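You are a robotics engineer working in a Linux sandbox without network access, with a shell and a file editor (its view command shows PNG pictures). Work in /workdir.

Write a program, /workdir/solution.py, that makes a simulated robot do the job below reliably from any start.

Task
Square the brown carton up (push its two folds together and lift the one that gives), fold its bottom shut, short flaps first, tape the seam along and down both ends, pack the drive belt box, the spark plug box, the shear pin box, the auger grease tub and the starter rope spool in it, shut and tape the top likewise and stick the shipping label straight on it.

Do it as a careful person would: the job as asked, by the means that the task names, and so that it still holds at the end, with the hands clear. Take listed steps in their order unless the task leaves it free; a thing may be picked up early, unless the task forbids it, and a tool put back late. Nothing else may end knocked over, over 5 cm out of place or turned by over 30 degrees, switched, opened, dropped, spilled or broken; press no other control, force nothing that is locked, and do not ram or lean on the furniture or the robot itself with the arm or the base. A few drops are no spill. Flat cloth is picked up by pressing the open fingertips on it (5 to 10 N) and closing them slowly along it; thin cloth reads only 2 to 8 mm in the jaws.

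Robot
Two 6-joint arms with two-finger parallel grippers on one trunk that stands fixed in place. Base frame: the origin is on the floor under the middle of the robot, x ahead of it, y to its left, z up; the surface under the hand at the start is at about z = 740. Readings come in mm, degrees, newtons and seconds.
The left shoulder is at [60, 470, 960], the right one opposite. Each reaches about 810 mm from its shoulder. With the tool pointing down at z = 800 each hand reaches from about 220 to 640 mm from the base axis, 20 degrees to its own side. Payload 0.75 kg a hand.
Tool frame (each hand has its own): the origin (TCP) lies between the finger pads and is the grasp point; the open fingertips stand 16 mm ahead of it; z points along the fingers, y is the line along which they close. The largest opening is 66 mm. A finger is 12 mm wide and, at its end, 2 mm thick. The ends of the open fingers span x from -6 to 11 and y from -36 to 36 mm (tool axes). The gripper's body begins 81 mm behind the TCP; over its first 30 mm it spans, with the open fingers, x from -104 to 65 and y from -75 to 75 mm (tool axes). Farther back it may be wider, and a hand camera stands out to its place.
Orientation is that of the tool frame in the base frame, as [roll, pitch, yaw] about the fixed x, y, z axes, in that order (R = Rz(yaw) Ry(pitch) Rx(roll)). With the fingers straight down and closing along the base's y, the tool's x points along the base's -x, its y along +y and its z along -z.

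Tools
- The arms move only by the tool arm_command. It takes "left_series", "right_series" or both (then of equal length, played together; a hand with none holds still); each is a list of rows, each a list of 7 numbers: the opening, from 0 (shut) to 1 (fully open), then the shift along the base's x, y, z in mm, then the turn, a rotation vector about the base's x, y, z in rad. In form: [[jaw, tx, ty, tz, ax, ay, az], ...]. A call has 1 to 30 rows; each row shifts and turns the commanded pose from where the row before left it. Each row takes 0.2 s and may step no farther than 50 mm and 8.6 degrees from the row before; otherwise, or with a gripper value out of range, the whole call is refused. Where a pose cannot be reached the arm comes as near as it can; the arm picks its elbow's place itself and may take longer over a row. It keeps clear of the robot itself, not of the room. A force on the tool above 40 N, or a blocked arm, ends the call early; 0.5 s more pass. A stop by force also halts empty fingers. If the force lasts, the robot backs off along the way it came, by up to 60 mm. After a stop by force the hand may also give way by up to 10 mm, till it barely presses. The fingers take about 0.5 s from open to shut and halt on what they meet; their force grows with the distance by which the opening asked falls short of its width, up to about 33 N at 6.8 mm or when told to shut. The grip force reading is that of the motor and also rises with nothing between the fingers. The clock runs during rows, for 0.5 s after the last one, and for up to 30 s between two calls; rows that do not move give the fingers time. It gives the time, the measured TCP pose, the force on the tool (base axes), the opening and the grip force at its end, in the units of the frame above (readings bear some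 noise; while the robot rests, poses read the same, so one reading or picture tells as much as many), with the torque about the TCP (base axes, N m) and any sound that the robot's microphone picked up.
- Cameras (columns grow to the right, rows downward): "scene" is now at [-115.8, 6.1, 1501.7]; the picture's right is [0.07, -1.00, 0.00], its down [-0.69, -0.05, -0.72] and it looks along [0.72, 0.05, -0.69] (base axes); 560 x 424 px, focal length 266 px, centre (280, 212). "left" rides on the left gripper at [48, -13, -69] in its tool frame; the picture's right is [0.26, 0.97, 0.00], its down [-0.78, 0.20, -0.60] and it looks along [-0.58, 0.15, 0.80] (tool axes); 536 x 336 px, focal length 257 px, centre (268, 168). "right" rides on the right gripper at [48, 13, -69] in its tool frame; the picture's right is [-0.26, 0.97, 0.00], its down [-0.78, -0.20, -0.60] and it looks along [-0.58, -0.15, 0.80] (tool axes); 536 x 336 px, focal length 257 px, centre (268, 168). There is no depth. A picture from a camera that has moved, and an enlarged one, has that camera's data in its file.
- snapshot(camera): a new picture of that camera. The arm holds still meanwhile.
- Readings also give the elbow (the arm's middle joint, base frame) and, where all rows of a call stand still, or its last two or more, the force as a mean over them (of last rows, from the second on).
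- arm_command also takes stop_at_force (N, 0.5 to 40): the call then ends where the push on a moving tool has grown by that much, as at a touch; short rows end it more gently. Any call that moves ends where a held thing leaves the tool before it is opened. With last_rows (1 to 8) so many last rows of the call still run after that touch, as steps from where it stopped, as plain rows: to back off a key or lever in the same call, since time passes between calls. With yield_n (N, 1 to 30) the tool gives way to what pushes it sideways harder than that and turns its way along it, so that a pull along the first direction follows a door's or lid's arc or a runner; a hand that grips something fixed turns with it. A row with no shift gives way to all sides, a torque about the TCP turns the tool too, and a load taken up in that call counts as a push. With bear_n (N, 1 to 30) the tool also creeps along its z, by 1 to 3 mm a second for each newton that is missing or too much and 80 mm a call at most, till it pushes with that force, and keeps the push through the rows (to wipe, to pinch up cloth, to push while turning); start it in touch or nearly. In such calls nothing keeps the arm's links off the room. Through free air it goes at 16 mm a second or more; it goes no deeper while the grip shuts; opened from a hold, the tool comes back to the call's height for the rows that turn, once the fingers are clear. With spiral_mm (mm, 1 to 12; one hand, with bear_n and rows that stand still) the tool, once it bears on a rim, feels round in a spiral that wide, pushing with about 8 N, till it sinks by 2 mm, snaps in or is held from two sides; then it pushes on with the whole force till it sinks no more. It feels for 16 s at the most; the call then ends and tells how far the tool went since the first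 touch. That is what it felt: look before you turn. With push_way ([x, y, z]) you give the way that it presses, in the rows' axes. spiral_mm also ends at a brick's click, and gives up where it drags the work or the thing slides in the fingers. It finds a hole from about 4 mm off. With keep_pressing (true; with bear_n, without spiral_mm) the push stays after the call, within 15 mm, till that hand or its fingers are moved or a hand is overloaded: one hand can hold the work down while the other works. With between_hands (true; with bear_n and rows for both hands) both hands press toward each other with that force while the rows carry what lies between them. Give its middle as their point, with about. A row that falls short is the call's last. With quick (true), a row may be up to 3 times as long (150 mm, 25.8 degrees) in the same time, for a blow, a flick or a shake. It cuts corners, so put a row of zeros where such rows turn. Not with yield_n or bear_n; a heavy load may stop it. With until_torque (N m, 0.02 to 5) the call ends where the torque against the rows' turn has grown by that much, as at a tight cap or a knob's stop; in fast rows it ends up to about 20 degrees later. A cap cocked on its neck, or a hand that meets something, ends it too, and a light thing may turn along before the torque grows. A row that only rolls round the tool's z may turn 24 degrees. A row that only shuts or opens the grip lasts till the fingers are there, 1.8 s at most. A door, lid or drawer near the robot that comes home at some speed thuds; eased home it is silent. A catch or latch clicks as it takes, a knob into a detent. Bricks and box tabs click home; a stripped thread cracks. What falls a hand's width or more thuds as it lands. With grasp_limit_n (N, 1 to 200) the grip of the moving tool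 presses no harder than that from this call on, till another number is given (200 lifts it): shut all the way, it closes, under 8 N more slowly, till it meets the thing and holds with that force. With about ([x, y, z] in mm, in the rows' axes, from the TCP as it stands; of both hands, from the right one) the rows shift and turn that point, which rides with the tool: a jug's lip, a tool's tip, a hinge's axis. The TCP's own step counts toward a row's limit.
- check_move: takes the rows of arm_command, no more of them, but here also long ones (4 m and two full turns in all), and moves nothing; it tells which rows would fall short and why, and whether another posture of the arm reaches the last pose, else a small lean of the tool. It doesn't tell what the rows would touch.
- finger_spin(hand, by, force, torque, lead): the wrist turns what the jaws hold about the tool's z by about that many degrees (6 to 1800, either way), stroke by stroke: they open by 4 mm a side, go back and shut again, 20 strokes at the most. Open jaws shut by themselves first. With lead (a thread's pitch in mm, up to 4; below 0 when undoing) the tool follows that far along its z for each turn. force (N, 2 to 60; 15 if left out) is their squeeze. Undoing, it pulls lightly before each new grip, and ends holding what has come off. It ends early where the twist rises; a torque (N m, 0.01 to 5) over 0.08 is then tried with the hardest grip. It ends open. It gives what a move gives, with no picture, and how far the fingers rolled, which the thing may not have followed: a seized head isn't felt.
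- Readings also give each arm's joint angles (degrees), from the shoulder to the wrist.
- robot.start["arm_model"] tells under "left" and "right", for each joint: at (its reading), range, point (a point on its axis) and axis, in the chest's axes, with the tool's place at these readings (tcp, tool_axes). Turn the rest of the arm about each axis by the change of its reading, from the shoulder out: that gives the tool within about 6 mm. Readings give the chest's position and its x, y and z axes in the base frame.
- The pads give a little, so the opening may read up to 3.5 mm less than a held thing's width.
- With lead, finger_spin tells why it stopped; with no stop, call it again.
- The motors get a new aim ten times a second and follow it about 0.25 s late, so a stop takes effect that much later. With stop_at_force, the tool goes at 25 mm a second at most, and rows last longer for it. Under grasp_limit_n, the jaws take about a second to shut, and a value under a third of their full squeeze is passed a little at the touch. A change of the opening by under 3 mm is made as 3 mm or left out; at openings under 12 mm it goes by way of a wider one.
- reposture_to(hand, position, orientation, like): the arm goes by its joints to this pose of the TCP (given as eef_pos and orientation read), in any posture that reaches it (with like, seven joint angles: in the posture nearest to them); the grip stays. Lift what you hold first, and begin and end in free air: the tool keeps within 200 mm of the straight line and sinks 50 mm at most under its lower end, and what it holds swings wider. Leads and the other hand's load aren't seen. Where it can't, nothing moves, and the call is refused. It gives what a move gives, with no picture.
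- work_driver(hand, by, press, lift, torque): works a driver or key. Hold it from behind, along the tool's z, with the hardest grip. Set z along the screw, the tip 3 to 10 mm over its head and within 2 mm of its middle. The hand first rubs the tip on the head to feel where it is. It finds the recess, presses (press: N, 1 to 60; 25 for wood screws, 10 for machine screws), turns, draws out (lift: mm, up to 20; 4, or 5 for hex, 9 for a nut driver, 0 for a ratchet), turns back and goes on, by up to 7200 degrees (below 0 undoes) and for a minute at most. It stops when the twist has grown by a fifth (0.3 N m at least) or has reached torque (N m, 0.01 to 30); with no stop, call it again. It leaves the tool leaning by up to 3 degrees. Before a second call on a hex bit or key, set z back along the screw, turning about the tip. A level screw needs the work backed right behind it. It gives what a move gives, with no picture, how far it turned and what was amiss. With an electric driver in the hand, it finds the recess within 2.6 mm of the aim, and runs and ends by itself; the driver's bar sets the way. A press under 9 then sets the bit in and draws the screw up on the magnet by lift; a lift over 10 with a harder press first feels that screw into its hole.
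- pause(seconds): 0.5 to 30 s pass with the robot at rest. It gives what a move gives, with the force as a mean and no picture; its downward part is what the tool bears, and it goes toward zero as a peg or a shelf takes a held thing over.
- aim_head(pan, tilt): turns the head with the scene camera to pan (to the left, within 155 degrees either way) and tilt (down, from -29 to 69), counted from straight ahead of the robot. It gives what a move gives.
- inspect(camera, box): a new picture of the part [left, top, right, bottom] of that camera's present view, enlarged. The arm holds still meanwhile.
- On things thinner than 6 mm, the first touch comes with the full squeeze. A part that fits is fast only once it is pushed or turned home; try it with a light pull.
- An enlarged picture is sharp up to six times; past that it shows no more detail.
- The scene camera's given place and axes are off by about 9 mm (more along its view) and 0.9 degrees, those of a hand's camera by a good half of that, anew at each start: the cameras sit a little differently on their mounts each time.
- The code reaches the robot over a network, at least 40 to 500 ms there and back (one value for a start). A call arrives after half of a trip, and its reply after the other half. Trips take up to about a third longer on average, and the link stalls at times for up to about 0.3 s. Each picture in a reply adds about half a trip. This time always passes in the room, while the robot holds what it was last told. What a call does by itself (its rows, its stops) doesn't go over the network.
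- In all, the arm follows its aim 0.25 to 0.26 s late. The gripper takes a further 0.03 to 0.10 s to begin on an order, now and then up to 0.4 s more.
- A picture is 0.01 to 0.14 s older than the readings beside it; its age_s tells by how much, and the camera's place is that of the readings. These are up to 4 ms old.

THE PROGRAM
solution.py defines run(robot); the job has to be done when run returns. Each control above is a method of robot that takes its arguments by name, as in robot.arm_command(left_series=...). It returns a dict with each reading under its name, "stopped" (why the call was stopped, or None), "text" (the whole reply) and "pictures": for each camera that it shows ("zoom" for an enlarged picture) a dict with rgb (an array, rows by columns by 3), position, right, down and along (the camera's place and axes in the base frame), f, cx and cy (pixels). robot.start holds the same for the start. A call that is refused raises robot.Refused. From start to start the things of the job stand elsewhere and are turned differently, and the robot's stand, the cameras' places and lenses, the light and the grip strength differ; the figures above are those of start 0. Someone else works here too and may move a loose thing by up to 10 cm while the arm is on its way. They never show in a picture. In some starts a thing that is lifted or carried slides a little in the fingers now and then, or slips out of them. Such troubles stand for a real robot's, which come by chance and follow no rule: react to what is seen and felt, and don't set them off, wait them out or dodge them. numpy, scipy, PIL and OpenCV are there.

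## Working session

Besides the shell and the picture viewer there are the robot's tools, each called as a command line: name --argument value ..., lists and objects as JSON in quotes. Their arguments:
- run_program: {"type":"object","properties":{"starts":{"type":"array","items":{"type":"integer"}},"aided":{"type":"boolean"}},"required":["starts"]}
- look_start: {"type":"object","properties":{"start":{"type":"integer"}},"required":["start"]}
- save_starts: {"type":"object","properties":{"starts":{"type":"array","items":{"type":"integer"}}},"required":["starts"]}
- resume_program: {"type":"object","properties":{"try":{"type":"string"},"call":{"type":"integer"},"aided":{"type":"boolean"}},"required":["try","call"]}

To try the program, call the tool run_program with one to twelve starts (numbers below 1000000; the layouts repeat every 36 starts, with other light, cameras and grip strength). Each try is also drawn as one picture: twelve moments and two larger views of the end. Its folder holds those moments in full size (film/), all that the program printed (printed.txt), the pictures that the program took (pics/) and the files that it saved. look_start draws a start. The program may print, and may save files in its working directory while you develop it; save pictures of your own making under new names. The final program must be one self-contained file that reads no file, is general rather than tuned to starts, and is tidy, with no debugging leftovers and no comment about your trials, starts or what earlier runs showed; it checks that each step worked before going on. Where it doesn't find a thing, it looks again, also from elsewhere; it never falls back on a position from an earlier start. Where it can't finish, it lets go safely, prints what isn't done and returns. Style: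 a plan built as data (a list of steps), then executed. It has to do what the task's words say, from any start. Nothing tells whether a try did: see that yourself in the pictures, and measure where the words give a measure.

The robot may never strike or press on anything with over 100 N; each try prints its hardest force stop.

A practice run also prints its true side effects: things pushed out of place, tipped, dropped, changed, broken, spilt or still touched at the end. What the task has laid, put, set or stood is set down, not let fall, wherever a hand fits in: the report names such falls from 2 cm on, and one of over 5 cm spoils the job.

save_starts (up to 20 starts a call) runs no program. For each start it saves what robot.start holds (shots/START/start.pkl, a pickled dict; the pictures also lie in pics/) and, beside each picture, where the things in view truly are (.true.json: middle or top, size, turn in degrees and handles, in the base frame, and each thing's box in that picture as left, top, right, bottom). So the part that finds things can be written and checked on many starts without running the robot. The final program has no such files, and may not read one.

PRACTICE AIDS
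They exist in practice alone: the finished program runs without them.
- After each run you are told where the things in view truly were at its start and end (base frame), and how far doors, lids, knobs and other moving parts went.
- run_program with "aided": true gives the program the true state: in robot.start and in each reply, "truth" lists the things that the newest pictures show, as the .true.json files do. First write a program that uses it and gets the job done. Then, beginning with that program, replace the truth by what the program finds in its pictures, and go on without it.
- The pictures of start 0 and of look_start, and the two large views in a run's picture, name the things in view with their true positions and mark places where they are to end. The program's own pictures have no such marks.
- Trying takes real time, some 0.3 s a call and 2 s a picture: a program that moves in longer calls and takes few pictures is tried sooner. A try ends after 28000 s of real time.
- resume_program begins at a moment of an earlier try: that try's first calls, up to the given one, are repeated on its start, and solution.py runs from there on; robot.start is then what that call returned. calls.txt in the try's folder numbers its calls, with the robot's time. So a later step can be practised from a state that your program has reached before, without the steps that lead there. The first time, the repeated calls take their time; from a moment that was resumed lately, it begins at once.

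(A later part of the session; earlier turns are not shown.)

```bash
cd /workdir; cat s2/c_sight.py s2/d_things.py
```

```text
# ---------------------------------------------------------------- pictures

# Tests on a pixel's tones, which count from those of the bench's wood.
COLOURS = {'green': lambda light, rg, gb: (rg < -0.13) & (gb - rg > 0.15),
           'blue': lambda light, rg, gb: (rg < -0.14) & (gb < -0.38),
           'yellow': lambda light, rg, gb: (rg < 0.19) & (rg > -0.13) & (gb > 0.45),
           'red': lambda light, rg, gb: (rg > 0.35) & (gb < 0.3 * rg - 0.05),
           'orange': lambda light, rg, gb: (rg > 0.16) & (gb > 0.22),
           'warm': lambda light, rg, gb: rg > 0.17,
           'brown': lambda light, rg, gb: (rg - 0.3 * np.minimum(gb, 0.1) > 0.027) & (gb > -0.12),
           'grey': lambda light, rg, gb: (np.abs(rg + 0.1) < 0.13) & (gb < -0.12),
           'dark': lambda light, rg, gb: (rg < 0.1) & (gb < -0.08) & (light < -0.5),
           'pale': lambda light, rg, gb: (np.abs(rg + 0.1) < 0.12) & (gb < -0.12) & (light > -0.45),
           'white': lambda light, rg, gb: (np.abs(rg + 0.1) < 0.12) & (gb < -0.12) & (light > -0.1)}


class View:
    """A picture with the place of its camera (columns of R: right, down, along)."""

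    def __init__(self, picture, wood):
        self.rgb, self.wood, self.known = np.asarray(picture['rgb']), wood, {}
        self.f, self.middle = picture['f'], vec(picture['cx'], picture['cy']) - 0.5
        given = np.column_stack([picture['right'], picture['down'], picture['along']])
        self.place = self.given = Pose(picture['position'], Rotation.from_matrix(given).as_matrix())

    def pixels(self, points):
        d = (np.asarray(points, float) - self.place.p) @ self.place.R
        return self.middle + self.f * d[..., :2] / np.maximum(d[..., 2:], 1e-3)

    def rays(self, pixels):
        """Directions, in the camera's axes, through pixels."""
        flat = (np.asarray(pixels, float) - self.middle) / self.f
        return np.concatenate([flat, np.ones_like(flat[..., :1])], -1)

    def holds(self, pixels, margin=2):
        return np.all((pixels > margin) & (pixels < vec(*self.rgb.shape[1::-1]) - 1 - margin), -1)

    @cached_property
    def tones(self):
        return blur(tones(self.rgb), 0.8) - np.float32(self.wood)

    @cached_property
    def contrast(self):
        """The squares and the product of how fast the tones change to the right and downward."""
        right, down = (cv2.Sobel(self.tones, -1, *order) * np.float32([1, 2, 2]) / 8 for order in ((1, 0), (0, 1)))
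        return blur(np.stack([right * right, 2 * right * down, down * down], -1).sum(2), 1.2)

    def sharpness(self, pixels, along):
        """From -1 to 1, how plainly the picture has edges that run along some directions through some pixels."""
        (a, b), c = along.T, sample(self.contrast, pixels[None])[0].T
        over, on = np.sqrt(np.maximum(0, [c[0] * b * b - c[1] * a * b + c[2] * a * a, c[0] * a * a + c[1] * a * b + c[2] * b * b]))
        return (over - on) / (np.abs(over - on) + 0.02)

    def shows(self, colour):
        return COLOURS[colour](*np.moveaxis(self.tones, -1, 0))

    def patches(self, colour):
        """The contours of the patches of a colour, with the print on them."""
        mask = grown(grown(self.shows(colour), 1), -1).astype(np.uint8)
        return cv2.findContours(mask, cv2.RETR_EXTERNAL, cv2.CHAIN_APPROX_SIMPLE)[0]

    def evidence(self, colour):
        """How much each pixel speaks for a thing of a colour; where it is dark, an arm may be in front of it."""
        if colour.startswith('not '):
            return -self.evidence(colour[4:])
        if colour not in self.known:
            evidence = np.where(self.shows('dark'), -0.3, -1).astype(np.float32)
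            self.known[colour] = blur(cv2.drawContours(evidence, self.patches(colour), -1, 1, cv2.FILLED), 1.2)
        return self.known[colour]

    def outline(self, points):
        return cv2.convexHull(np.clip(self.pixels(points), -4000, 4000).astype(np.float32))[:, 0]

    def covered(self, outlines):
        mask = np.zeros(self.rgb.shape[:2], np.uint8)
        for outline in outlines:
            cv2.fillConvexPoly(mask, np.int32(16 * outline), 1, shift=4)
        return mask

    def total(self, evidence, outlines):
        mask = self.covered(outlines)
        return cv2.mean(evidence, mask)[0] * cv2.countNonZero(mask)

    def hidden(self, point, blocks):
        """The pixels at which some blocks are in front of a thing at a point."""
        def parted(block):
            near, far = block.pose.inv() @ [self.place.p, point]
            return np.any((near * np.sign(far) < block.half) & (np.abs(far) > block.half))

        return self.covered([self.outline(block.corners()) for block in blocks if parted(block)])


def on_level(place, rays, z=TABLE):
    """Where rays from a camera meet a level plane."""
    d = rays @ place.R.T
    return place.p + d * ((z - place.p[2]) / np.minimum(d[..., 2:], -1e-3))


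def nudged(place, change):
    """A camera's place after a small shift (mm) and turn (degrees) in its own axes."""
    return place @ Pose(change[:3], from_rotvec(np.radians(change[3:])))


def sample(image, pixels):
    pixels = np.asarray(pixels, np.float32)
    return cv2.remap(image, pixels[..., 0], pixels[..., 1], cv2.INTER_LINEAR, borderMode=cv2.BORDER_REPLICATE)


def blur(image, sigma):
    return cv2.GaussianBlur(image, (0, 0), sigma)


def grown(mask, radius):
    """A mask widened, or with a radius under zero narrowed, by so many pixels."""
    disc = cv2.getStructuringElement(cv2.MORPH_ELLIPSE, (2 * abs(radius) + 1,) * 2)
    return (cv2.dilate if radius > 0 else cv2.erode)(mask.astype(np.uint8), disc) > 0


def tones(rgb):
    """Log brightness, red against green and green against blue."""
    r, g, b = np.moveaxis(np.log(rgb.astype(np.float32) + 8), -1, 0)
    return np.stack([(r + g + b) / 3, r - g, g - b], -1)


def climb(score, x, steps, halvings):
    """Improves some numbers, a step in one of them at a time, with ever finer steps; gives the score and the numbers."""
    x, best = np.array(x, float), score(x)
    for step in 0.5 ** np.arange(halvings + 1)[:, None] * steps:
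        for _ in range(4):
            before = best
            for change in (*np.diag(step)[step > 0], *-np.diag(step)[step > 0]):
                while (new := score(x + change)) > best:
                    x, best = x + change, new
            if best == before:
                break
    return best, x


class Likeness:
    """How well a view shows a thing whose convex parts are given as (points, colour), where it is not hidden."""

    def __init__(self, view, parts, hidden=0):
        self.view, self.parts = view, [(points, view.evidence(colour) * (1 - hidden)) for points, colour in parts]

    def total(self, pose):
        return sum(self.view.total(evidence, [self.view.outline(pose @ points)]) for points, evidence in self.parts)

    def share(self, pose):
        return self.total(pose) / sum(cv2.contourArea(self.view.outline(pose @ points)) + 1 for points, _ in self.parts)

    def fit(self, pose, turns=True):
        """The best level pose near a given one."""
        def moved(x):
            return pose @ level(*x[:2], 0, x[2])

        pose = moved(climb(lambda x: self.total(moved(x)), np.zeros(3), (8, 8, 8 * turns), 4)[1])
        return Sighting(self.share(pose), pose)


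Sighting = namedtuple('Sighting', 'share pose')
NOTHING = Sighting(-1, None)


def best_of(sightings):
    return max(sightings, key=lambda sighting: sighting.share, default=NOTHING)


def search(view, parts, z, yaws, blocks):
    """Where on the bench, at a height and not behind some blocks, a view shows a thing best; its first part is the one sought."""
    (key, colour), found = parts[0], []
    for patch in sorted(view.patches(colour), key=cv2.contourArea)[-25:]:
        pixel = np.mean(cv2.boxPoints(cv2.minAreaRect(patch)), axis=0)
        point = on_level(view.place, view.rays(pixel), z + key[:, 2].mean())
        starts = [level(*point, yaw) @ Pose(-key.mean(0)) for yaw in yaws]
        size = cv2.contourArea(patch) / max(cv2.contourArea(view.outline(start @ key)) + 1 for start in starts)
        line = np.linspace(point, view.place.p, 200)
        if 150 < point[0] < 780 and abs(point[1]) < 660 and 0.15 < size < 1.3 and all(b.distance(line).min() > 4 for b in blocks):
            likeness = Likeness(view, parts, view.hidden(point, blocks))
            found.append(likeness.fit(max(starts, key=likeness.total), len(yaws) > 1))
    return best_of(found)


# Short pieces of the four edges of a panel that reaches from -1 to 1: the middle and the span of each.
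EDGES = np.array([(t, 0, side, 1 / 7, 0, 0) for t in np.linspace(-13 / 14, 13 / 14, 14) for side in (-1, 1)]
                 + [(side, 0, t, 0, 0, 2 / 7) for t in np.linspace(-6 / 7, 6 / 7, 7) for side in (-1, 1)])


class CartonLikeness:
    """How well a view shows a carton: by its brown, which counts for little before some printed blocks, and by its edges."""

    def __init__(self, view, printed):
        self.view = view
        self.brown = np.minimum(view.evidence('brown'), 1 - 0.8 * np.float32(view.covered(view.outline(b.corners()) for b in printed)))

    def area(self, panels):
        return self.view.total(self.brown, [self.view.outline(panel.corners()) for panel in panels])

    def edges(self, panels):
        """The sharpness and the length of each piece of edge that is in sight; pieces that fall together share their length."""
        view = self.view
        p, R, half = (np.array(v) for v in zip(*(([panel.pose.p], panel.pose.R, [panel.half]) for panel in panels)))
        points, spans = ((part * half @ R.transpose(0, 2, 1) + shift).reshape(-1, 3) for part, shift in ((EDGES[:, :3], p), (EDGES[:, 3:], 0)))
        own, eye = (points - p) @ R, (view.place.p - p) @ R
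        way = own[..., 1:2] / (own[..., 1:2] - eye[..., 1:2])
        behind = (way[..., 0] > 0) & (np.abs(own[..., 1]) > 1) & (np.abs(own + way * (eye - own)) < half - 1)[..., ::2].all(-1)
        seen = ~behind.any(0) & view.holds(view.pixels(points))
        if not seen.any():
            return np.zeros(1), np.ones(1)
        pixels = np.float32(view.pixels(points[seen]))
        spans = np.float32(view.pixels((points + spans)[seen])) - pixels
        along = spans / length(spans)[:, None]
        on, off = (np.abs(pixels @ axis.T - (pixels * axis).sum(1)) for axis in (along, along[:, ::-1] * np.float32([1, -1])))
        together = np.clip(1.5 - off / 5, 0, 1) * np.maximum(0, 1 - on / length(spans)) * (along @ along.T) ** 2
        return view.sharpness(pixels, along), length(spans) / together.sum(1)

    def total(self, carton):
        panels = carton.panels()
        sharpness, lengths = self.edges(panels)
        return self.area(panels) + 20 * (sharpness - 0.35) @ lengths

    def share(self, carton):
        sharpness, lengths = self.edges(carton.panels())
        return sharpness @ lengths / lengths.sum()

    def place(self, carton, by_edges):
        """The carton, moved as a whole to where it fits best."""
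        def score(x):
            moved = carton.changed(np.r_[x, np.zeros(5)])
            return self.total(moved) if by_edges else self.area(moved.panels())

        steps = vec(4, 4, 2) if by_edges else vec(24, 24, 12)
        return carton.changed(np.r_[climb(score, np.zeros(3), steps, 2)[1], np.zeros(5)])

    def fit(self, expected):
        """The carton with its place, its shear and its flaps fitted; a flap is sought between where it was and where it should be."""
        def score(x):
            return self.total(carton.changed(x)) - 10 * np.minimum(np.abs(x[4:]), 40).sum()

        def scanned(x, i, changes):
            return max((np.r_[x[:i], change, x[i + 1:]] for change in (x[i], *changes)), key=score)

        carton, x = self.place(self.place(expected, False), True), np.zeros(8)
        loose = carton.loose_sides
        for halvings in (1, 2):
            x = scanned(x, 3, range(-24, 25, 4) if carton.shear > 10 else ())
            for side in loose:
                undone = expected.former[side] - expected.flaps[side]
                x = scanned(x, 4 + side, np.arange(min(undone, 0) - 24, max(undone, 0) + 25, 4))
            x = climb(score, x, vec(2, 2, 1, 2, *(2 * (side in loose) for side in range(4))), halvings)[1]
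        carton = carton.changed(x)
        return Sighting(self.share(carton), carton)


# ---------------------------------------------------------------- calibration on the grain of the bench

# The bench as seen from above, a millimetre to the pixel: rows run along x, columns along y.
CORNER = vec(140, -760, TABLE)
CHART = CORNER + np.moveaxis(np.indices((660, 1520, 1)), 0, -1)[:, :, 0]
MID_BENCH = (np.abs(CHART[..., 0] - 475) < 215) & (np.abs(CHART[..., 1]) < 600)


def wood_tones(views):
    """The tones in which a camera shows the bench's wood."""
    found = []
    for view in views:
        pixels = view.pixels(CHART[::8, ::8][MID_BENCH[::8, ::8]])
        rgb = sample(view.rgb, pixels[None])[0]
        light, rg, gb = tones(rgb).T
        wood = view.holds(pixels) & (rgb.max(-1) < 252) & (np.abs(gb - 0.31) < 0.19) & (np.abs(rg - 0.125) < 0.175)
        if wood.sum() > 100:
            found.append(np.median(tones(rgb[wood & (light > np.percentile(light[wood], 85) - 0.2)]), axis=0))
    if not found:
        raise Stuck('a camera does not find the bench')
    return np.median(found, axis=0)


def wood_grain(view, likely):
    """The fine pattern of the bare wood that a view shows, free of light and shade, and where that wood is."""
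    pattern, bare = np.zeros(likely.shape, np.float32), np.zeros(likely.shape, bool)
    coarse = CHART[::10, ::10]
    cells = 10 * np.argwhere(view.holds(view.pixels(coarse)) & (length(coarse - view.place.p) < 2 * (view.place.p[2] - TABLE)))
    if len(cells) < 80:
        return pattern, bare
    window = tuple(slice(a, b + 1) for a, b in zip(cells.min(0), cells.max(0)))
    pixels = view.pixels(CHART[window])
    chart = sample(view.rgb, pixels)
    seen = view.holds(pixels) & (length(CHART[window] - view.place.p) < 2 * (view.place.p[2] - TABLE))
    lit = seen & likely[window] & (chart.max(-1) > 90)
    if lit.sum() < 5000:
        return pattern, bare
    tone = blur(tones(chart), 1.5)
    tone -= np.median(tone[lit & (tone[..., 0] > np.percentile(tone[lit, 0], 85) - 0.25)], axis=0)
    wood = seen & (np.abs(tone[..., 0] + 0.05) < 0.33) & (np.abs(tone[..., 1]) < 0.06) & (np.abs(tone[..., 2]) < 0.16)
    wood = grown(grown(grown(wood, 6), -15), 5) & grown(seen, -4)
    light, weight = tones(chart)[..., 0] * wood, wood.astype(np.float32)
    fine, broad = (blur(light, s) / (blur(weight, s) + 1e-6) for s in (1.3, 6))
    pattern[window], bare[window] = np.tanh((fine - broad) / 0.04) * wood, wood
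    return pattern, bare


class Grain:
    """The pattern of the bench top as the scene camera shows it, to which the hand cameras are tied."""

    def __init__(self, views):
        patterns, bare = np.sum([wood_grain(view, MID_BENCH) for view in views], axis=0, dtype=np.float32)
        self.pattern, self.bare, self.place = patterns / np.maximum(bare, 1), bare > 0, views[0].place

    def swung(self, view, own, reach):
        """A camera's place, turned by up to so many degrees so that the grain it shows lies best on the pattern."""
        cells = np.argwhere(np.abs(own) > 0.25)
        cells = tuple(cells[np.random.default_rng(0).permutation(len(cells))[:1000]].T)
        rays = ((CHART[cells] - view.place.p) @ view.place.R).astype(np.float32)
        target, best = blur(self.pattern, 1.5), (0.0, view.place)
        across = np.arange(-reach, reach + 0.1, 0.6)
        for roll in np.arange(-reach, reach + 0.1, 1.2):
            turns = view.place.R @ from_rotvec(np.radians(grid(across, across, [roll])))
            d = rays @ turns.transpose(0, 2, 1).astype(np.float32)
            hits = d[..., :2] * (np.float32(TABLE - view.place.p[2]) / d[..., 2:]) + (view.place.p - CORNER)[:2].astype(np.float32)
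            scores = sample(target, hits[..., ::-1]) @ own[cells]
            if scores.max() > best[0]:
                best = scores.max(), Pose(view.place.p, turns[scores.argmax()])
        return best[1]

    def matches(self, own, own_bare, reach, half=20):
        """Patches found in both patterns: their points in each, and weights that tell how sure each direction is."""
        found, edge = [], half + reach
        filled = cv2.blur((own_bare & self.bare).astype(np.float32), (2 * half + 1, 2 * half + 1))
        for i, j in edge + half * np.argwhere(filled[edge:-edge:half, edge:-edge:half] > 0.7):
            fit = cv2.matchTemplate(self.pattern[i - edge:i + edge + 1, j - edge:j + edge + 1],
                                    own[i - half:i + half + 1, j - half:j + half + 1], cv2.TM_CCOEFF_NORMED)
            a, b = np.unravel_index(fit.argmax(), fit.shape)
            if fit[a, b] < 0.6 or not (0 < a < 2 * reach and 0 < b < 2 * reach):
                continue
            c = fit[a - 1:a + 2, b - 1:b + 2].astype(float)
            twist = (c[0, 2] + c[2, 0] - c[0, 0] - c[2, 2]) / 4
            bend, ways = np.linalg.eigh([[2 * c[1, 1] - c[0, 1] - c[2, 1], twist], [twist, 2 * c[1, 1] - c[1, 0] - c[1, 2]]])
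            slope = vec(c[2, 1] - c[0, 1], c[1, 2] - c[1, 0]) / 2
            peak = vec(a, b) - reach + np.clip(ways @ (ways.T @ slope / np.maximum(bend, 0.01)), -1, 1)
            weight = (ways * np.sqrt(np.maximum(bend - 0.008, 0) / (1.05 - fit[a, b]))).T
            found.append((CHART[i, j], CHART[i, j] + [*peak, 0], weight))
        return [np.array(column) for column in zip(*found)] if len(found) >= 15 else None

    def tie(self, view, reach):
        """Rays of a hand camera and of the scene camera that meet on the bench, with their weights; None if unsure."""
        own, own_bare = wood_grain(view, self.bare)
        if own_bare.sum() < 8000:
            return None
        view.place = self.swung(view, own, reach)
        for search in (9, 4):
            found = self.matches(*wood_grain(view, self.bare), search)
            if found is None:
                return None
            rays, (points, weights) = view.rays(view.pixels(found[0])), found[1:]
            change = least_squares(lambda c: np.r_[misses(nudged(view.place, c), rays, points, weights).ravel(), c / 30],
                                   np.zeros(6), loss='cauchy', f_scale=0.5).x
            view.place = nudged(view.place, change)
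        good = length(misses(view.place, rays, points, weights)) < 1.0
        if good.sum() < max(15, 0.6 * len(good)):
            return None
        return rays[good], (points[good] - self.place.p) @ self.place.R, weights[good]


def misses(place, rays, points, weights):
    return np.einsum('nij,nj->ni', weights, (on_level(place, rays) - points)[:, :2])


# How far the joints, a hand camera's mount (twice) and the scene camera may be from what is given for them.
ARM_DOUBT = vec(1.5, 1.5, 1.5, 3, 3, 3, 4, 4, 6, 0.5, 0.5, 0.5)
DOUBT = np.r_[ARM_DOUBT, ARM_DOUBT, 7, 7, 18, 0.9, 0.9, 0.9]


def calibrate(ties, scene):
    """Joint offsets and camera mounts of both arms, and the scene camera's error, that make the ties agree."""
    def tie_misses(x):
        for hand, joints, mount, rays, scene_rays, weights in ties:
            own = x[12 * HANDS.index(hand):][:12]
            place = nudged(forward(hand, joints + own[:6]) @ mount, own[6:])
            yield misses(place, rays, on_level(nudged(scene, x[24:]), scene_rays), weights).ravel()

    def residuals(x):
        return np.concatenate([x / DOUBT] + [m * t / np.sqrt(len(m) + 60) for m, t in zip(tie_misses(x), trust)])

    x = np.zeros(30)
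    for _ in range(5):
        spread = np.array([np.sqrt(np.mean(m ** 2)) for m in tie_misses(x)])
        trust = 5 / np.median(spread) / (1 + (spread / np.median(spread) / 2) ** 2)
        x = least_squares(residuals, x, x_scale=DOUBT, max_nfev=3).x
    return x


# ---------------------------------------------------------------- the things on the bench

LONG, SHORT, WALL, FLAP, BOARD = 220.0, 150.0, 101.0, 76.0, 3.2
SHORT_SIDES, LONG_SIDES = (0, 2), (1, 3)
HALF = vec(LONG / 2 + BOARD, SHORT / 2 + BOARD)
ON_FLAPS, UPRIGHT = 916.5, 844.0  # height of the rim
FLAT_TOP, FLOOR = 751.0, 747.0


class Carton:
    """Four walls and eight flaps.

    The frame lies in the middle of the rim that is being worked on, with x along the seam and z out of the opening.
    Sides 0 to 3 face +x, +y, -x and -y; shear is the angle between the walls; flaps count inward from in line with them.
    """

    name = 'carton'

    def __init__(self, rim, shear, flaps, far_flaps, taped=()):
        self.rim, self.shear, self.flaps, self.far_flaps = rim, shear, vec(*flaps), vec(*far_flaps)
        self.former = vec(*flaps)  # the flaps as they were last seen
        self.taped = list(taped)  # the parts of the tape that lie on this rim

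    @classmethod
    def lying(cls, middle, yaw, shear=2.0):
        """The carton on its front wall, with its bottom as the rim."""
        R = np.column_stack([heading(yaw), -Z, heading(yaw + 90)])
        return cls(Pose(vec(*middle[:2], TABLE + BOARD + SHORT / 2 * sin(shear)) + WALL / 2 * R[:, 2], R), shear, [0] * 4, [0] * 4)

    @property
    def middle(self):
        return self.rim @ (-WALL / 2 * Z)

    @property
    def pose(self):
        return Pose(self.middle, self.rim.R)

    @property
    def stands(self):
        return self.rim.R[2, 2] > 0.9

    @property
    def is_flat(self):
        return self.shear < 10

    @property
    def loose_sides(self):
        """The sides whose flaps are in sight and free to swing."""
        if self.taped or not self.stands:
            return ()
        return range(4) if self.flaps[list(LONG_SIDES)].min() < 35 else LONG_SIDES

    def holds(self, point):
        x, y, z = self.rim.inv() @ point
        return self.stands and abs(x) < HALF[0] and abs(y) < HALF[1] and -WALL < z < -30

    def at(self, rim):
        return Carton(rim, self.shear, self.flaps, self.far_flaps, self.taped)

    def changed(self, by):
        """The carton after changes of its x, y and heading, of its shear and of its four flaps."""
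        shear = max(2, self.shear + by[3])
        if self.stands:
            rim = self.rim.turned(Z, by[2]).shifted(vec(*by[:2], 0))
        else:
            rim = Carton.lying(self.middle[:2] + by[:2], self.rim.yaw + by[2], shear).rim
        return Carton(rim, shear, self.flaps + by[4:], self.far_flaps, self.taped)

    def facing_left(self):
        """The same carton with its frame turned, if need be, so that side 0 is the one for the left hand."""
        if cos(self.rim.yaw - 125) > 0:
            return self
        return Carton(self.rim.rolled(), self.shear, np.roll(self.flaps, 2), np.roll(self.far_flaps, 2), self.taped)

    def from_other_end(self):
        order = [0, 3, 2, 1]
        return Carton(self.rim @ Pose(-WALL * Z, turn(X, 180)), 180 - self.shear, self.far_flaps[order], self.flaps[order])

    def wall(self, side):
        """A wall's frame, in the middle of its edge at the rim: x along that edge and y outward."""
        middle = (LONG / 2 * X, SHORT / 2 * heading(self.shear))[side % 2] * (1 if side < 2 else -1)
        R = turn(Z, (self.shear - 180, 0, self.shear, 180)[side])
        return self.rim @ Pose(middle + BOARD / 2 * R[:, 1], R)

    def flap(self, side, angle, far=False):
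        """A flap's frame, in the middle of its crease: x along the crease, y out of its outer face, z to its free edge."""
        drop = 4.0 * (side in SHORT_SIDES)
        crease = Pose((drop - WALL) * Z, turn(Y, 180)) if far else Pose(-drop * Z)
        return self.wall(side) @ crease @ Pose(0 * Z, turn(X, angle))

    def panels(self, without=()):
        """Walls, flaps (but for those on some sides of the rim) and far flaps, as blocks."""
        walls, flaps, far_flaps = [], [], []
        for side, width in enumerate((SHORT, LONG) * 2):
            height = WALL - 8.0 * (side in SHORT_SIDES)
            walls.append(Block(self.wall(side) @ Pose(-WALL / 2 * Z), (width + BOARD, BOARD, height)))
            far_flaps.append(Block(self.flap(side, self.far_flaps[side], True) @ Pose(FLAP / 2 * Z), (width - 4, BOARD, FLAP)))
            if side not in without:
                flaps.append(Block(self.flap(side, self.flaps[side]) @ Pose(FLAP / 2 * Z), (width - 4, BOARD, FLAP)))
        return walls + flaps + far_flaps

    def blocks(self):
        if self.is_flat:
            return [Block(level(*self.middle, self.rim.yaw), (LONG + SHORT + 4, WALL + 2 * FLAP, 14))]
        return self.panels()


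def box(middle, size):
    return middle + CORNERS * size / 2


def drum(diameter, *heights, middle=(0, 0, 0)):
    return np.array([diameter / 2 * heading(a) + z * Z for a in range(0, 360, 15) for z in heights]) + middle


class Thing:
    """Something rigid that lies level, with its frame at a height z; its pose is None while it is not known or is held.

    It is known by its parts, (points, colour), and kept clear of as boxes, (middle, size).
    """

    yaws = range(0, 360, 15)
    middle, radius = 0 * Z, 110  # of a close look
    pose = None
    grip = None  # the tool in its frame, once it is taken
    packed = False

    def blocks_at(self, pose):
        return [Block(pose @ Pose(middle), size) for middle, size in self.boxes]

    def blocks(self):
        return self.blocks_at(self.pose) if self.pose else []


class Good(Thing):
    """One of the things to pack: its length, width and height, its slot (x, y) in the carton, and its colour or its parts."""

    def __init__(self, name, size, slot, looks):
        self.name, self.size, self.slot, self.is_round = name, vec(*size), slot, not isinstance(looks, str)
        self.parts = looks if self.is_round else [(box(0, self.size), looks)]
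        self.yaws = [0] if self.is_round else range(0, 180, 15)
        self.z = TABLE + self.size[2] / 2

    def outline(self):
        """Points on its edges, in its own frame."""
        if self.is_round:
            return np.array([heading(a) + z * Z for a in range(0, 360, 30) for z in (-1, 1)]) * self.size / 2
        return grid(np.linspace(-1, 1, 5), (-1, 1), (-1, 1)) * self.size / 2

    def blocks(self):
        if self.pose is None or self.packed:
            return []
        if self.is_round:
            return [Block(self.pose.rolled(a), self.size * [0.92, 0.4, 1]) for a in (0, 45, 90, 135)]
        return [Block(self.pose, self.size)]


GOODS = [('drive belt box', (115, 48, 26), (-40, -33), 'green'),
         ('spark plug box', (86, 26, 24), (-57, 33), 'yellow'),
         ('shear pin box', (64, 42, 28), (60, -33), 'blue'),
         ('auger grease tub', (49, 49, 36), (17, 33), [(drum(49, 18, z), 'red') for z in (-14, 11, 18)]),
         ('starter rope spool', (48, 48, 30), (73, 33), [(drum(39, 15), 'pale'), (drum(48, 15), 'grey')])]

ROLLER = 12.0
ROLL = vec(-105.5, 59.5, 0)
GUN_BALLS = np.vstack([[[x, 33.5, 0, 18] for x in (-280, -250, -220, -170, -140)],
                       [[*(ROLL + z * Z + 42 * heading(a)), 12] for a in range(0, 360, 40) for z in (-15, 15)],
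                       grid((-70, -35, 0), [0], (-16, 16), [12])])
GUN_GRIP = Pose([-204, 33.5, -9.4], axes(leaning(X, 50), -Y))  # the tool in the frame of the gun as it hangs in the jaws


class Gun(Thing):
    """Its frame lies in its roller, with x from the handle to the head and z along the roller's axle."""

    name, z = 'tape gun', TABLE + 29
    middle, radius = vec(-140, 20, 0), 170
    head = [(drum(73, 24, middle=ROLL + [1, 1.5, 0]), 'red'), (drum(108, -24, 24, middle=ROLL + [1, 1.5, 0]), 'warm'),
            (drum(2 * ROLLER, 24, middle=(0, 1.5, 0)), 'dark')]
    parts = [*head, (box(vec(-228, 34, 0), vec(127, 17, 31)), 'red')]
    boxes = [((-234, 33.5, 0), (120, 22, 32)), (ROLL, (108, 108, 56)), ((-85, 22, 0), (196, 68, 56))]
    taken_at = None  # the tool's pose as it took the handle


LABEL = box(0, vec(114, 76, 0))


class Feeder(Thing):
    """Its frame lies in the middle of the waiting label, with x from the label's free end inward."""

    name, z = 'label', TABLE + 75
    yaws = range(-75, 76, 15)
    parts = [(LABEL, 'white'), (box(69 * X, vec(14, 90, 0)), 'dark'), *((box(vec(30, y, 0), vec(80, 10, 0)), 'dark') for y in (-48, 48))]
    boxes = [((26, 0, -38), (118, 120, 74))]


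class Leaflet(Thing):
    """The board with the instructions; its frame lies in the middle of its foot, with x toward its back."""

    def __init__(self, pose=None):
        self.pose = pose

    board = Block(Pose([66, 0, 132], turn(Y, 27)), (10, 420, 297))
    parts = [(board.pose @ box(-115 * Z, vec(0, 420, 67)), 'white'), (box(-20 * X, vec(40, 420, 0)), 'not white')]

    def blocks(self):
        return [Block(self.pose @ self.board.pose, 2 * self.board.half)] if self.pose else []
```

```bash
cd /workdir; cat s2/e_eyes.py s2/f_find.py
```

```text
# ---------------------------------------------------------------- looking

# Postures, left and right, from which the hand cameras see the bench at many angles.
SURVEY_POSTURES = [((63, 39, 61, -49, 89, -150), (34, -5, 92, 16, 88, 63)),
                   ((55, 33, 48, -28, 78, -123), (22, -7, 111, 10, 53, 129)),
                   ((51, -3, 132, -80, 36, -44), (50, 31, 61, -16, 62, 150)),
                   ((24, 16, 80, 21, 75, 12), (60, 17, 78, 10, 67, 105)),
                   ((32, 21, 72, -2, 76, 96), (46, 51, 37, 40, 88, 22)),
                   ((7, 14, 104, 45, 71, 95), (72, 19, 75, -33, 75, -78)),
                   ((39, 0, 110, -24, 51, 104), (54, 16, 97, -49, 32, -148)),
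                   ((39, 39, 35, 25, 90, 129), (29, 10, 90, 26, 82, -30))]
UNSEEN = [STAND, Block(Pose([450, 0, 780]), (600, 1400, 80)), *Leaflet(Pose([590, 0, TABLE])).blocks()]


class Cameras:
    """Takes pictures and gives them with the true places of their cameras."""

    def __init__(self, rig):
        self.rig = rig
        self.scene_error = np.zeros(6)
        self.scene = None
        self.wood = dict.fromkeys(('scene', *HANDS), np.zeros(3))

    def whole(self):
        self.scene = View(self.rig.call('snapshot', camera='scene')['pictures']['scene'], self.wood['scene'])
        self.scene.place = nudged(self.scene.given, self.scene_error)
        return self.scene

    def zoom(self, point, radius):
        """An enlarged picture from the scene camera that shows so many millimetres around a point."""
        size = vec(*self.scene.rgb.shape[1::-1])
        half = np.clip(self.scene.f * radius / ((point - self.scene.place.p) @ self.scene.place.R[:, 2]), 35, 200) * size / size[1]
        middle = np.clip(self.scene.pixels(point), half, size - half)
        part = [int(round(v)) for v in (*(middle - half), *(middle + half))]
        view = View(self.rig.call('inspect', camera='scene', box=part)['pictures']['zoom'], self.wood['scene'])
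        view.place = nudged(view.given, self.scene_error)
        return view

    def tiles(self):
        return [self.zoom(vec(x, y, TABLE), 150) for x in (330, 580) for y in (480, 160, -160, -480)]

    def overview(self):
        return [self.zoom(vec(430, y, TABLE), 230) for y in (400, 0, -400)]

    def mount(self, hand, view):
        return forward(hand, self.rig.read_joints(hand)).inv() @ view.given

    def from_hand(self, hand):
        view = View(self.rig.call('snapshot', camera=hand)['pictures'][hand], self.wood[hand])
        view.place = nudged(self.rig.pose(hand) @ self.mount(hand, view), self.rig.arms[hand].mount)
        return view

    def calibrate(self):
        """Finds the joints' offsets and the cameras' true places, by tying what the hands see to what the head sees."""
        self.rig.call('aim_head', pan=0, tilt=52)
        self.scene_error = np.zeros(6)
        self.whole()
        views, ties = {'scene': self.tiles(), 'left': [], 'right': []}, []
        grain = Grain(views['scene'])
        for postures in SURVEY_POSTURES:
            self.rig.travel(dict(zip(HANDS, np.array(postures, float))), UNSEEN)
            for hand in HANDS:
                view = self.from_hand(hand)
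                views[hand].append(view)
                tie = grain.tie(view, 7.2)
                if tie:
                    ties.append((hand, self.rig.read_joints(hand), self.mount(hand, view), *tie))
        self.rig.travel(dict.fromkeys(HANDS, HOME), UNSEEN)
        if min(sum(tie[0] == hand for tie in ties) for hand in HANDS) < 4:
            raise Stuck('a hand camera does not find the bench')
        x = calibrate(ties, grain.place)
        for arm, own in zip(self.rig.arms.values(), x[:24].reshape(2, 12)):
            arm.offset, arm.mount = own[:6], own[6:]
        self.scene_error = x[24:]
        self.wood = {camera: wood_tones(own) for camera, own in views.items()}
        self.whole()


SURE, LIKELY, GLIMPSED = 0.55, 0.3, 0.07  # how much of a thing a view shows
LOOKOUTS = [('left', 480), ('left', 250), ('left', 30), ('right', -200), ('right', -450)]
TAPE_SPOTS = {'start': [grid(range(-102, -30, 4), (-8, 8), [3])],
              'finish': [grid(range(-102, 103, 4), (-8, 8), [3]), grid([HALF[0]], (-8, 8), range(-34, -9, 3))]}


class Eyes:
    """What is known of the things on the bench, and the looks that renew it."""

    def __init__(self, robot):
        self.rig = Rig(robot)
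        self.cameras = Cameras(self.rig)
        self.goods = [Good(*good) for good in GOODS]
        self.gun, self.feeder, self.leaflet = Gun(), Feeder(), Leaflet()
        self.carton = None
        self.doubted = None  # the pose of a thing that a look from close by did not bear out

    def obstacles(self, *without):
        things = [*self.goods, self.carton, self.gun, self.feeder, self.leaflet]
        return [STAND] + [block for thing in things if thing and thing not in without for block in thing.blocks()]

    def park(self, *hands):
        self.rig.travel(dict.fromkeys(sorted(hands or HANDS, key=lambda h: -self.rig.pose(h).p[2]), HOME), self.obstacles())

    def find_everything(self):
        likeness = Likeness(self.cameras.whole(), Leaflet.parts)
        leaflet = likeness.fit(max((level(x, y, TABLE, 0) for x, y in grid(range(480, 840, 20), range(-400, 401, 50))), key=likeness.total))
        self.leaflet.pose = leaflet.pose if leaflet.share > LIKELY else None
        self.find_carton()
        self.find_things()

    # -------------------------------------------- the rigid things

    def looks(self, thing, views):
        """Views in which to seek a thing: those at hand, of where it was, of the whole bench, and from the hands."""
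        yield views
        if thing.pose:
            yield [self.cameras.zoom(thing.pose @ thing.middle, thing.radius)]
        yield self.cameras.overview()
        for hand, y in LOOKOUTS:
            if not len(self.rig.arms[hand].held):
                lookout = tip_pose(vec(330, y, 1000), axes(leaning(-X, 15), -Y))
                self.rig.travel({hand: inverse(hand, lookout, 1)}, self.obstacles())
                view = self.cameras.from_hand(hand)
                self.park(hand)
                yield [view]

    def sight(self, thing, view):
        """Where a view shows a thing best: on the bench, in the carton, or on the carton while that is flat."""
        flat = self.carton.is_flat
        blocks = self.obstacles(thing, *self.goods, flat and self.carton)[1:]
        if self.gun.grip:
            blocks += self.gun.blocks_at(self.rig.pose('right') @ self.gun.grip.inv())
        sighting = search(view, thing.parts, thing.z, thing.yaws, blocks)
        if flat and sighting.pose and self.carton.blocks()[0].distance(vec(*sighting.pose.p[:2], TABLE + 5)) < -4:
            return search(view, thing.parts, thing.z + FLAT_TOP - TABLE, thing.yaws, blocks)
        return sighting

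    def find(self, thing, views=()):
        best = NOTHING
        for more in self.looks(thing, views):
            best = best_of([best, *(self.sight(thing, view) for view in more)])
            if best.share > SURE or best.share > LIKELY and self.carton.holds(best.pose.p):
                break
        if best.share < LIKELY:
            raise Stuck(f'the {thing.name} is not to be seen')
        thing.pose, thing.packed = best.pose, self.carton.holds(best.pose.p)

    def find_things(self):
        views = self.cameras.overview()
        for thing in (self.gun, self.feeder, *self.goods):
            if not (thing.packed or thing.grip):
                self.find(thing, views)

    def shows_in_carton(self, good):
        view = self.cameras.zoom(good.pose.p, 110)
        return Likeness(view, good.parts, view.hidden(good.pose.p, self.carton.blocks())).fit(good.pose).share > GLIMPSED

    def check_place(self, thing, hand):
        """Makes sure that a thing is still where a hand is about to work on it, and gives its small shift, if any.

        Glare or the arm can spoil this look; so it does not count for a place at which a free look has since found the thing.
        """
        was, doubted, self.doubted = thing.pose, self.doubted, None
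        if doubted and max(doubted.gap(was)) < 3:
            return Pose(0 * Z)
        if thing is self.carton:
            likeness = self.look_at_carton(thing)
            seen, within = Sighting(1, likeness.place(likeness.place(thing, False), True).pose), vec(8, 4)
        else:
            view = self.cameras.from_hand(hand) if thing in self.goods else self.cameras.zoom(was @ thing.middle, thing.radius)
            seen, within = Likeness(view, thing.parts).fit(was, len(thing.yaws) > 1), vec(15, 10)
        if seen.share < LIKELY or any(was.gap(seen.pose) > within):
            self.doubted = was
            raise Stuck(f'the {thing.name} seems to have been moved')
        if thing is not self.carton and any(was.gap(seen.pose) > vec(6, 4)):
            thing.pose = seen.pose
        return thing.pose @ was.inv()

    def find_gun_in_hand(self):
        """Finds how the gun has swung and slid in the jaws."""
        tool, gun = self.rig.pose('right'), self.gun
        view = self.cameras.zoom(tool @ gun.grip.inv() @ vec(-80, 30, 0), 130)
        likeness, scale = Likeness(view, gun.head), view.f / length(tool.p - view.place.p)

        def grip(x):
            return GUN_GRIP.turned(Y, x[0]).turned(Z, x[1]).shifted(vec(x[2], 0, x[3]))

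        def score(x):
            return likeness.total(tool @ grip(x).inv()) / scale ** 2 - vec(0, 40, 2, 2) @ np.square(x)

        found = grip(climb(score, max((vec(swing, 0, 0, 0) for swing in range(-30, 31, 3)), key=score), vec(2, 1, 3, 3), 3)[1])
        if likeness.share(tool @ found.inv()) < SURE:
            raise Stuck('the tape gun is not to be seen in the hand')
        gun.grip, self.rig.arms['right'].held = found, placed(found.inv(), GUN_BALLS)

    # -------------------------------------------- the carton, its tape and its label

    def look_at_carton(self, carton):
        return CartonLikeness(self.cameras.zoom(carton.middle, 190), self.leaflet.blocks())

    def fit_carton(self, guesses):
        """Fits the best of some guesses in a close view, and again if it lies off that view's middle."""
        likeness = self.look_at_carton(guesses[0])
        best = max(map(likeness.fit, guesses), key=lambda sighting: likeness.total(sighting.pose))
        if length(best.pose.middle - guesses[0].middle) > 35:
            return self.look_at_carton(best.pose).fit(best.pose)
        return best

    def postures(self):
        """The ways in which the carton may lie or stand, from what has been done to it."""
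        if self.carton is None:
            return [Carton.lying(0 * Z, 0)]
        if max(*self.carton.flaps, *self.carton.far_flaps) > 30:
            return [self.carton]
        lying = [Carton.lying(0 * Z, self.carton.rim.yaw, shear) for shear in (2, 35, 80)]
        return [*lying, Carton(level(0, 0, ON_FLAPS, self.carton.rim.yaw), 88, [0] * 4, [0] * 4)]

    def guess_carton(self):
        """The likeliest places and postures of the carton, from the brown that the scene camera shows on the bench."""
        view = self.cameras.whole()
        likeness = CartonLikeness(view, self.leaflet.blocks())
        spots = CHART[::10, ::10][MID_BENCH[::10, ::10]]
        pixel = view.pixels(spots[sample(blur(likeness.brown, 20), view.pixels(spots)[None]).argmax()])
        guesses = []
        for posture, swing in itertools.product(self.postures(), range(0, 180, 45)):
            shift = on_level(view.place, view.rays(pixel), posture.middle[2]) - posture.middle
            guesses.append(likeness.place(posture.changed(vec(*shift[:2], swing, 0, 0, 0, 0, 0)), False))
        guesses = sorted(guesses, key=lambda guess: -likeness.area(guess.panels()))[:2]
        return [guess.changed(swing * np.eye(8)[2]) for guess in guesses for swing in (0, 180)]

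    def find_carton(self):
        best = self.fit_carton([self.carton]) if self.carton else NOTHING
        if best.share < 0.5:
            best = best_of([best, self.fit_carton(self.guess_carton())])
        if best.share < 0.4:
            raise Stuck('the carton is not to be seen')
        self.carton = best.pose.facing_left() if best.pose.stands else best.pose

    def tape_lies(self, part):
        """Whether the tape covers the seam, and the near end wall, as far as a part of the taping should have brought it."""
        view = self.cameras.zoom(self.carton.rim.p, 130)
        orange = np.float32(view.shows('orange'))
        return all(sample(orange, view.pixels(self.carton.rim @ spots)[None]).mean() > 0.92 for spots in TAPE_SPOTS[part])

    def label_waits(self, hand):
        return Likeness(self.cameras.from_hand(hand), [(LABEL, 'white')]).share(self.feeder.pose) > 0.05

    def find_label_in_hand(self):
        """Finds how the label, which hangs straight down, has turned and slid in the jaws."""
        tool = self.rig.pose('right')
        hanging = tool @ self.feeder.grip.inv()
        label = Likeness(self.cameras.zoom(hanging.p, 90), [(LABEL, 'pale')]).fit(hanging)
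        if label.share > SURE:
            self.feeder.grip = label.pose.inv() @ tool

    def find_label(self):
        """The label's pose in the frame of the carton's rim; None if it is not on the top."""
        rim = self.carton.rim
        label = search(self.cameras.zoom(rim.p, 130), [(LABEL, 'white')], rim.p[2] + BOARD, range(0, 180, 15), self.leaflet.blocks())
        return rim.inv() @ label.pose if label.share > SURE and length(label.pose.p - rim.p) < 70 else None
```

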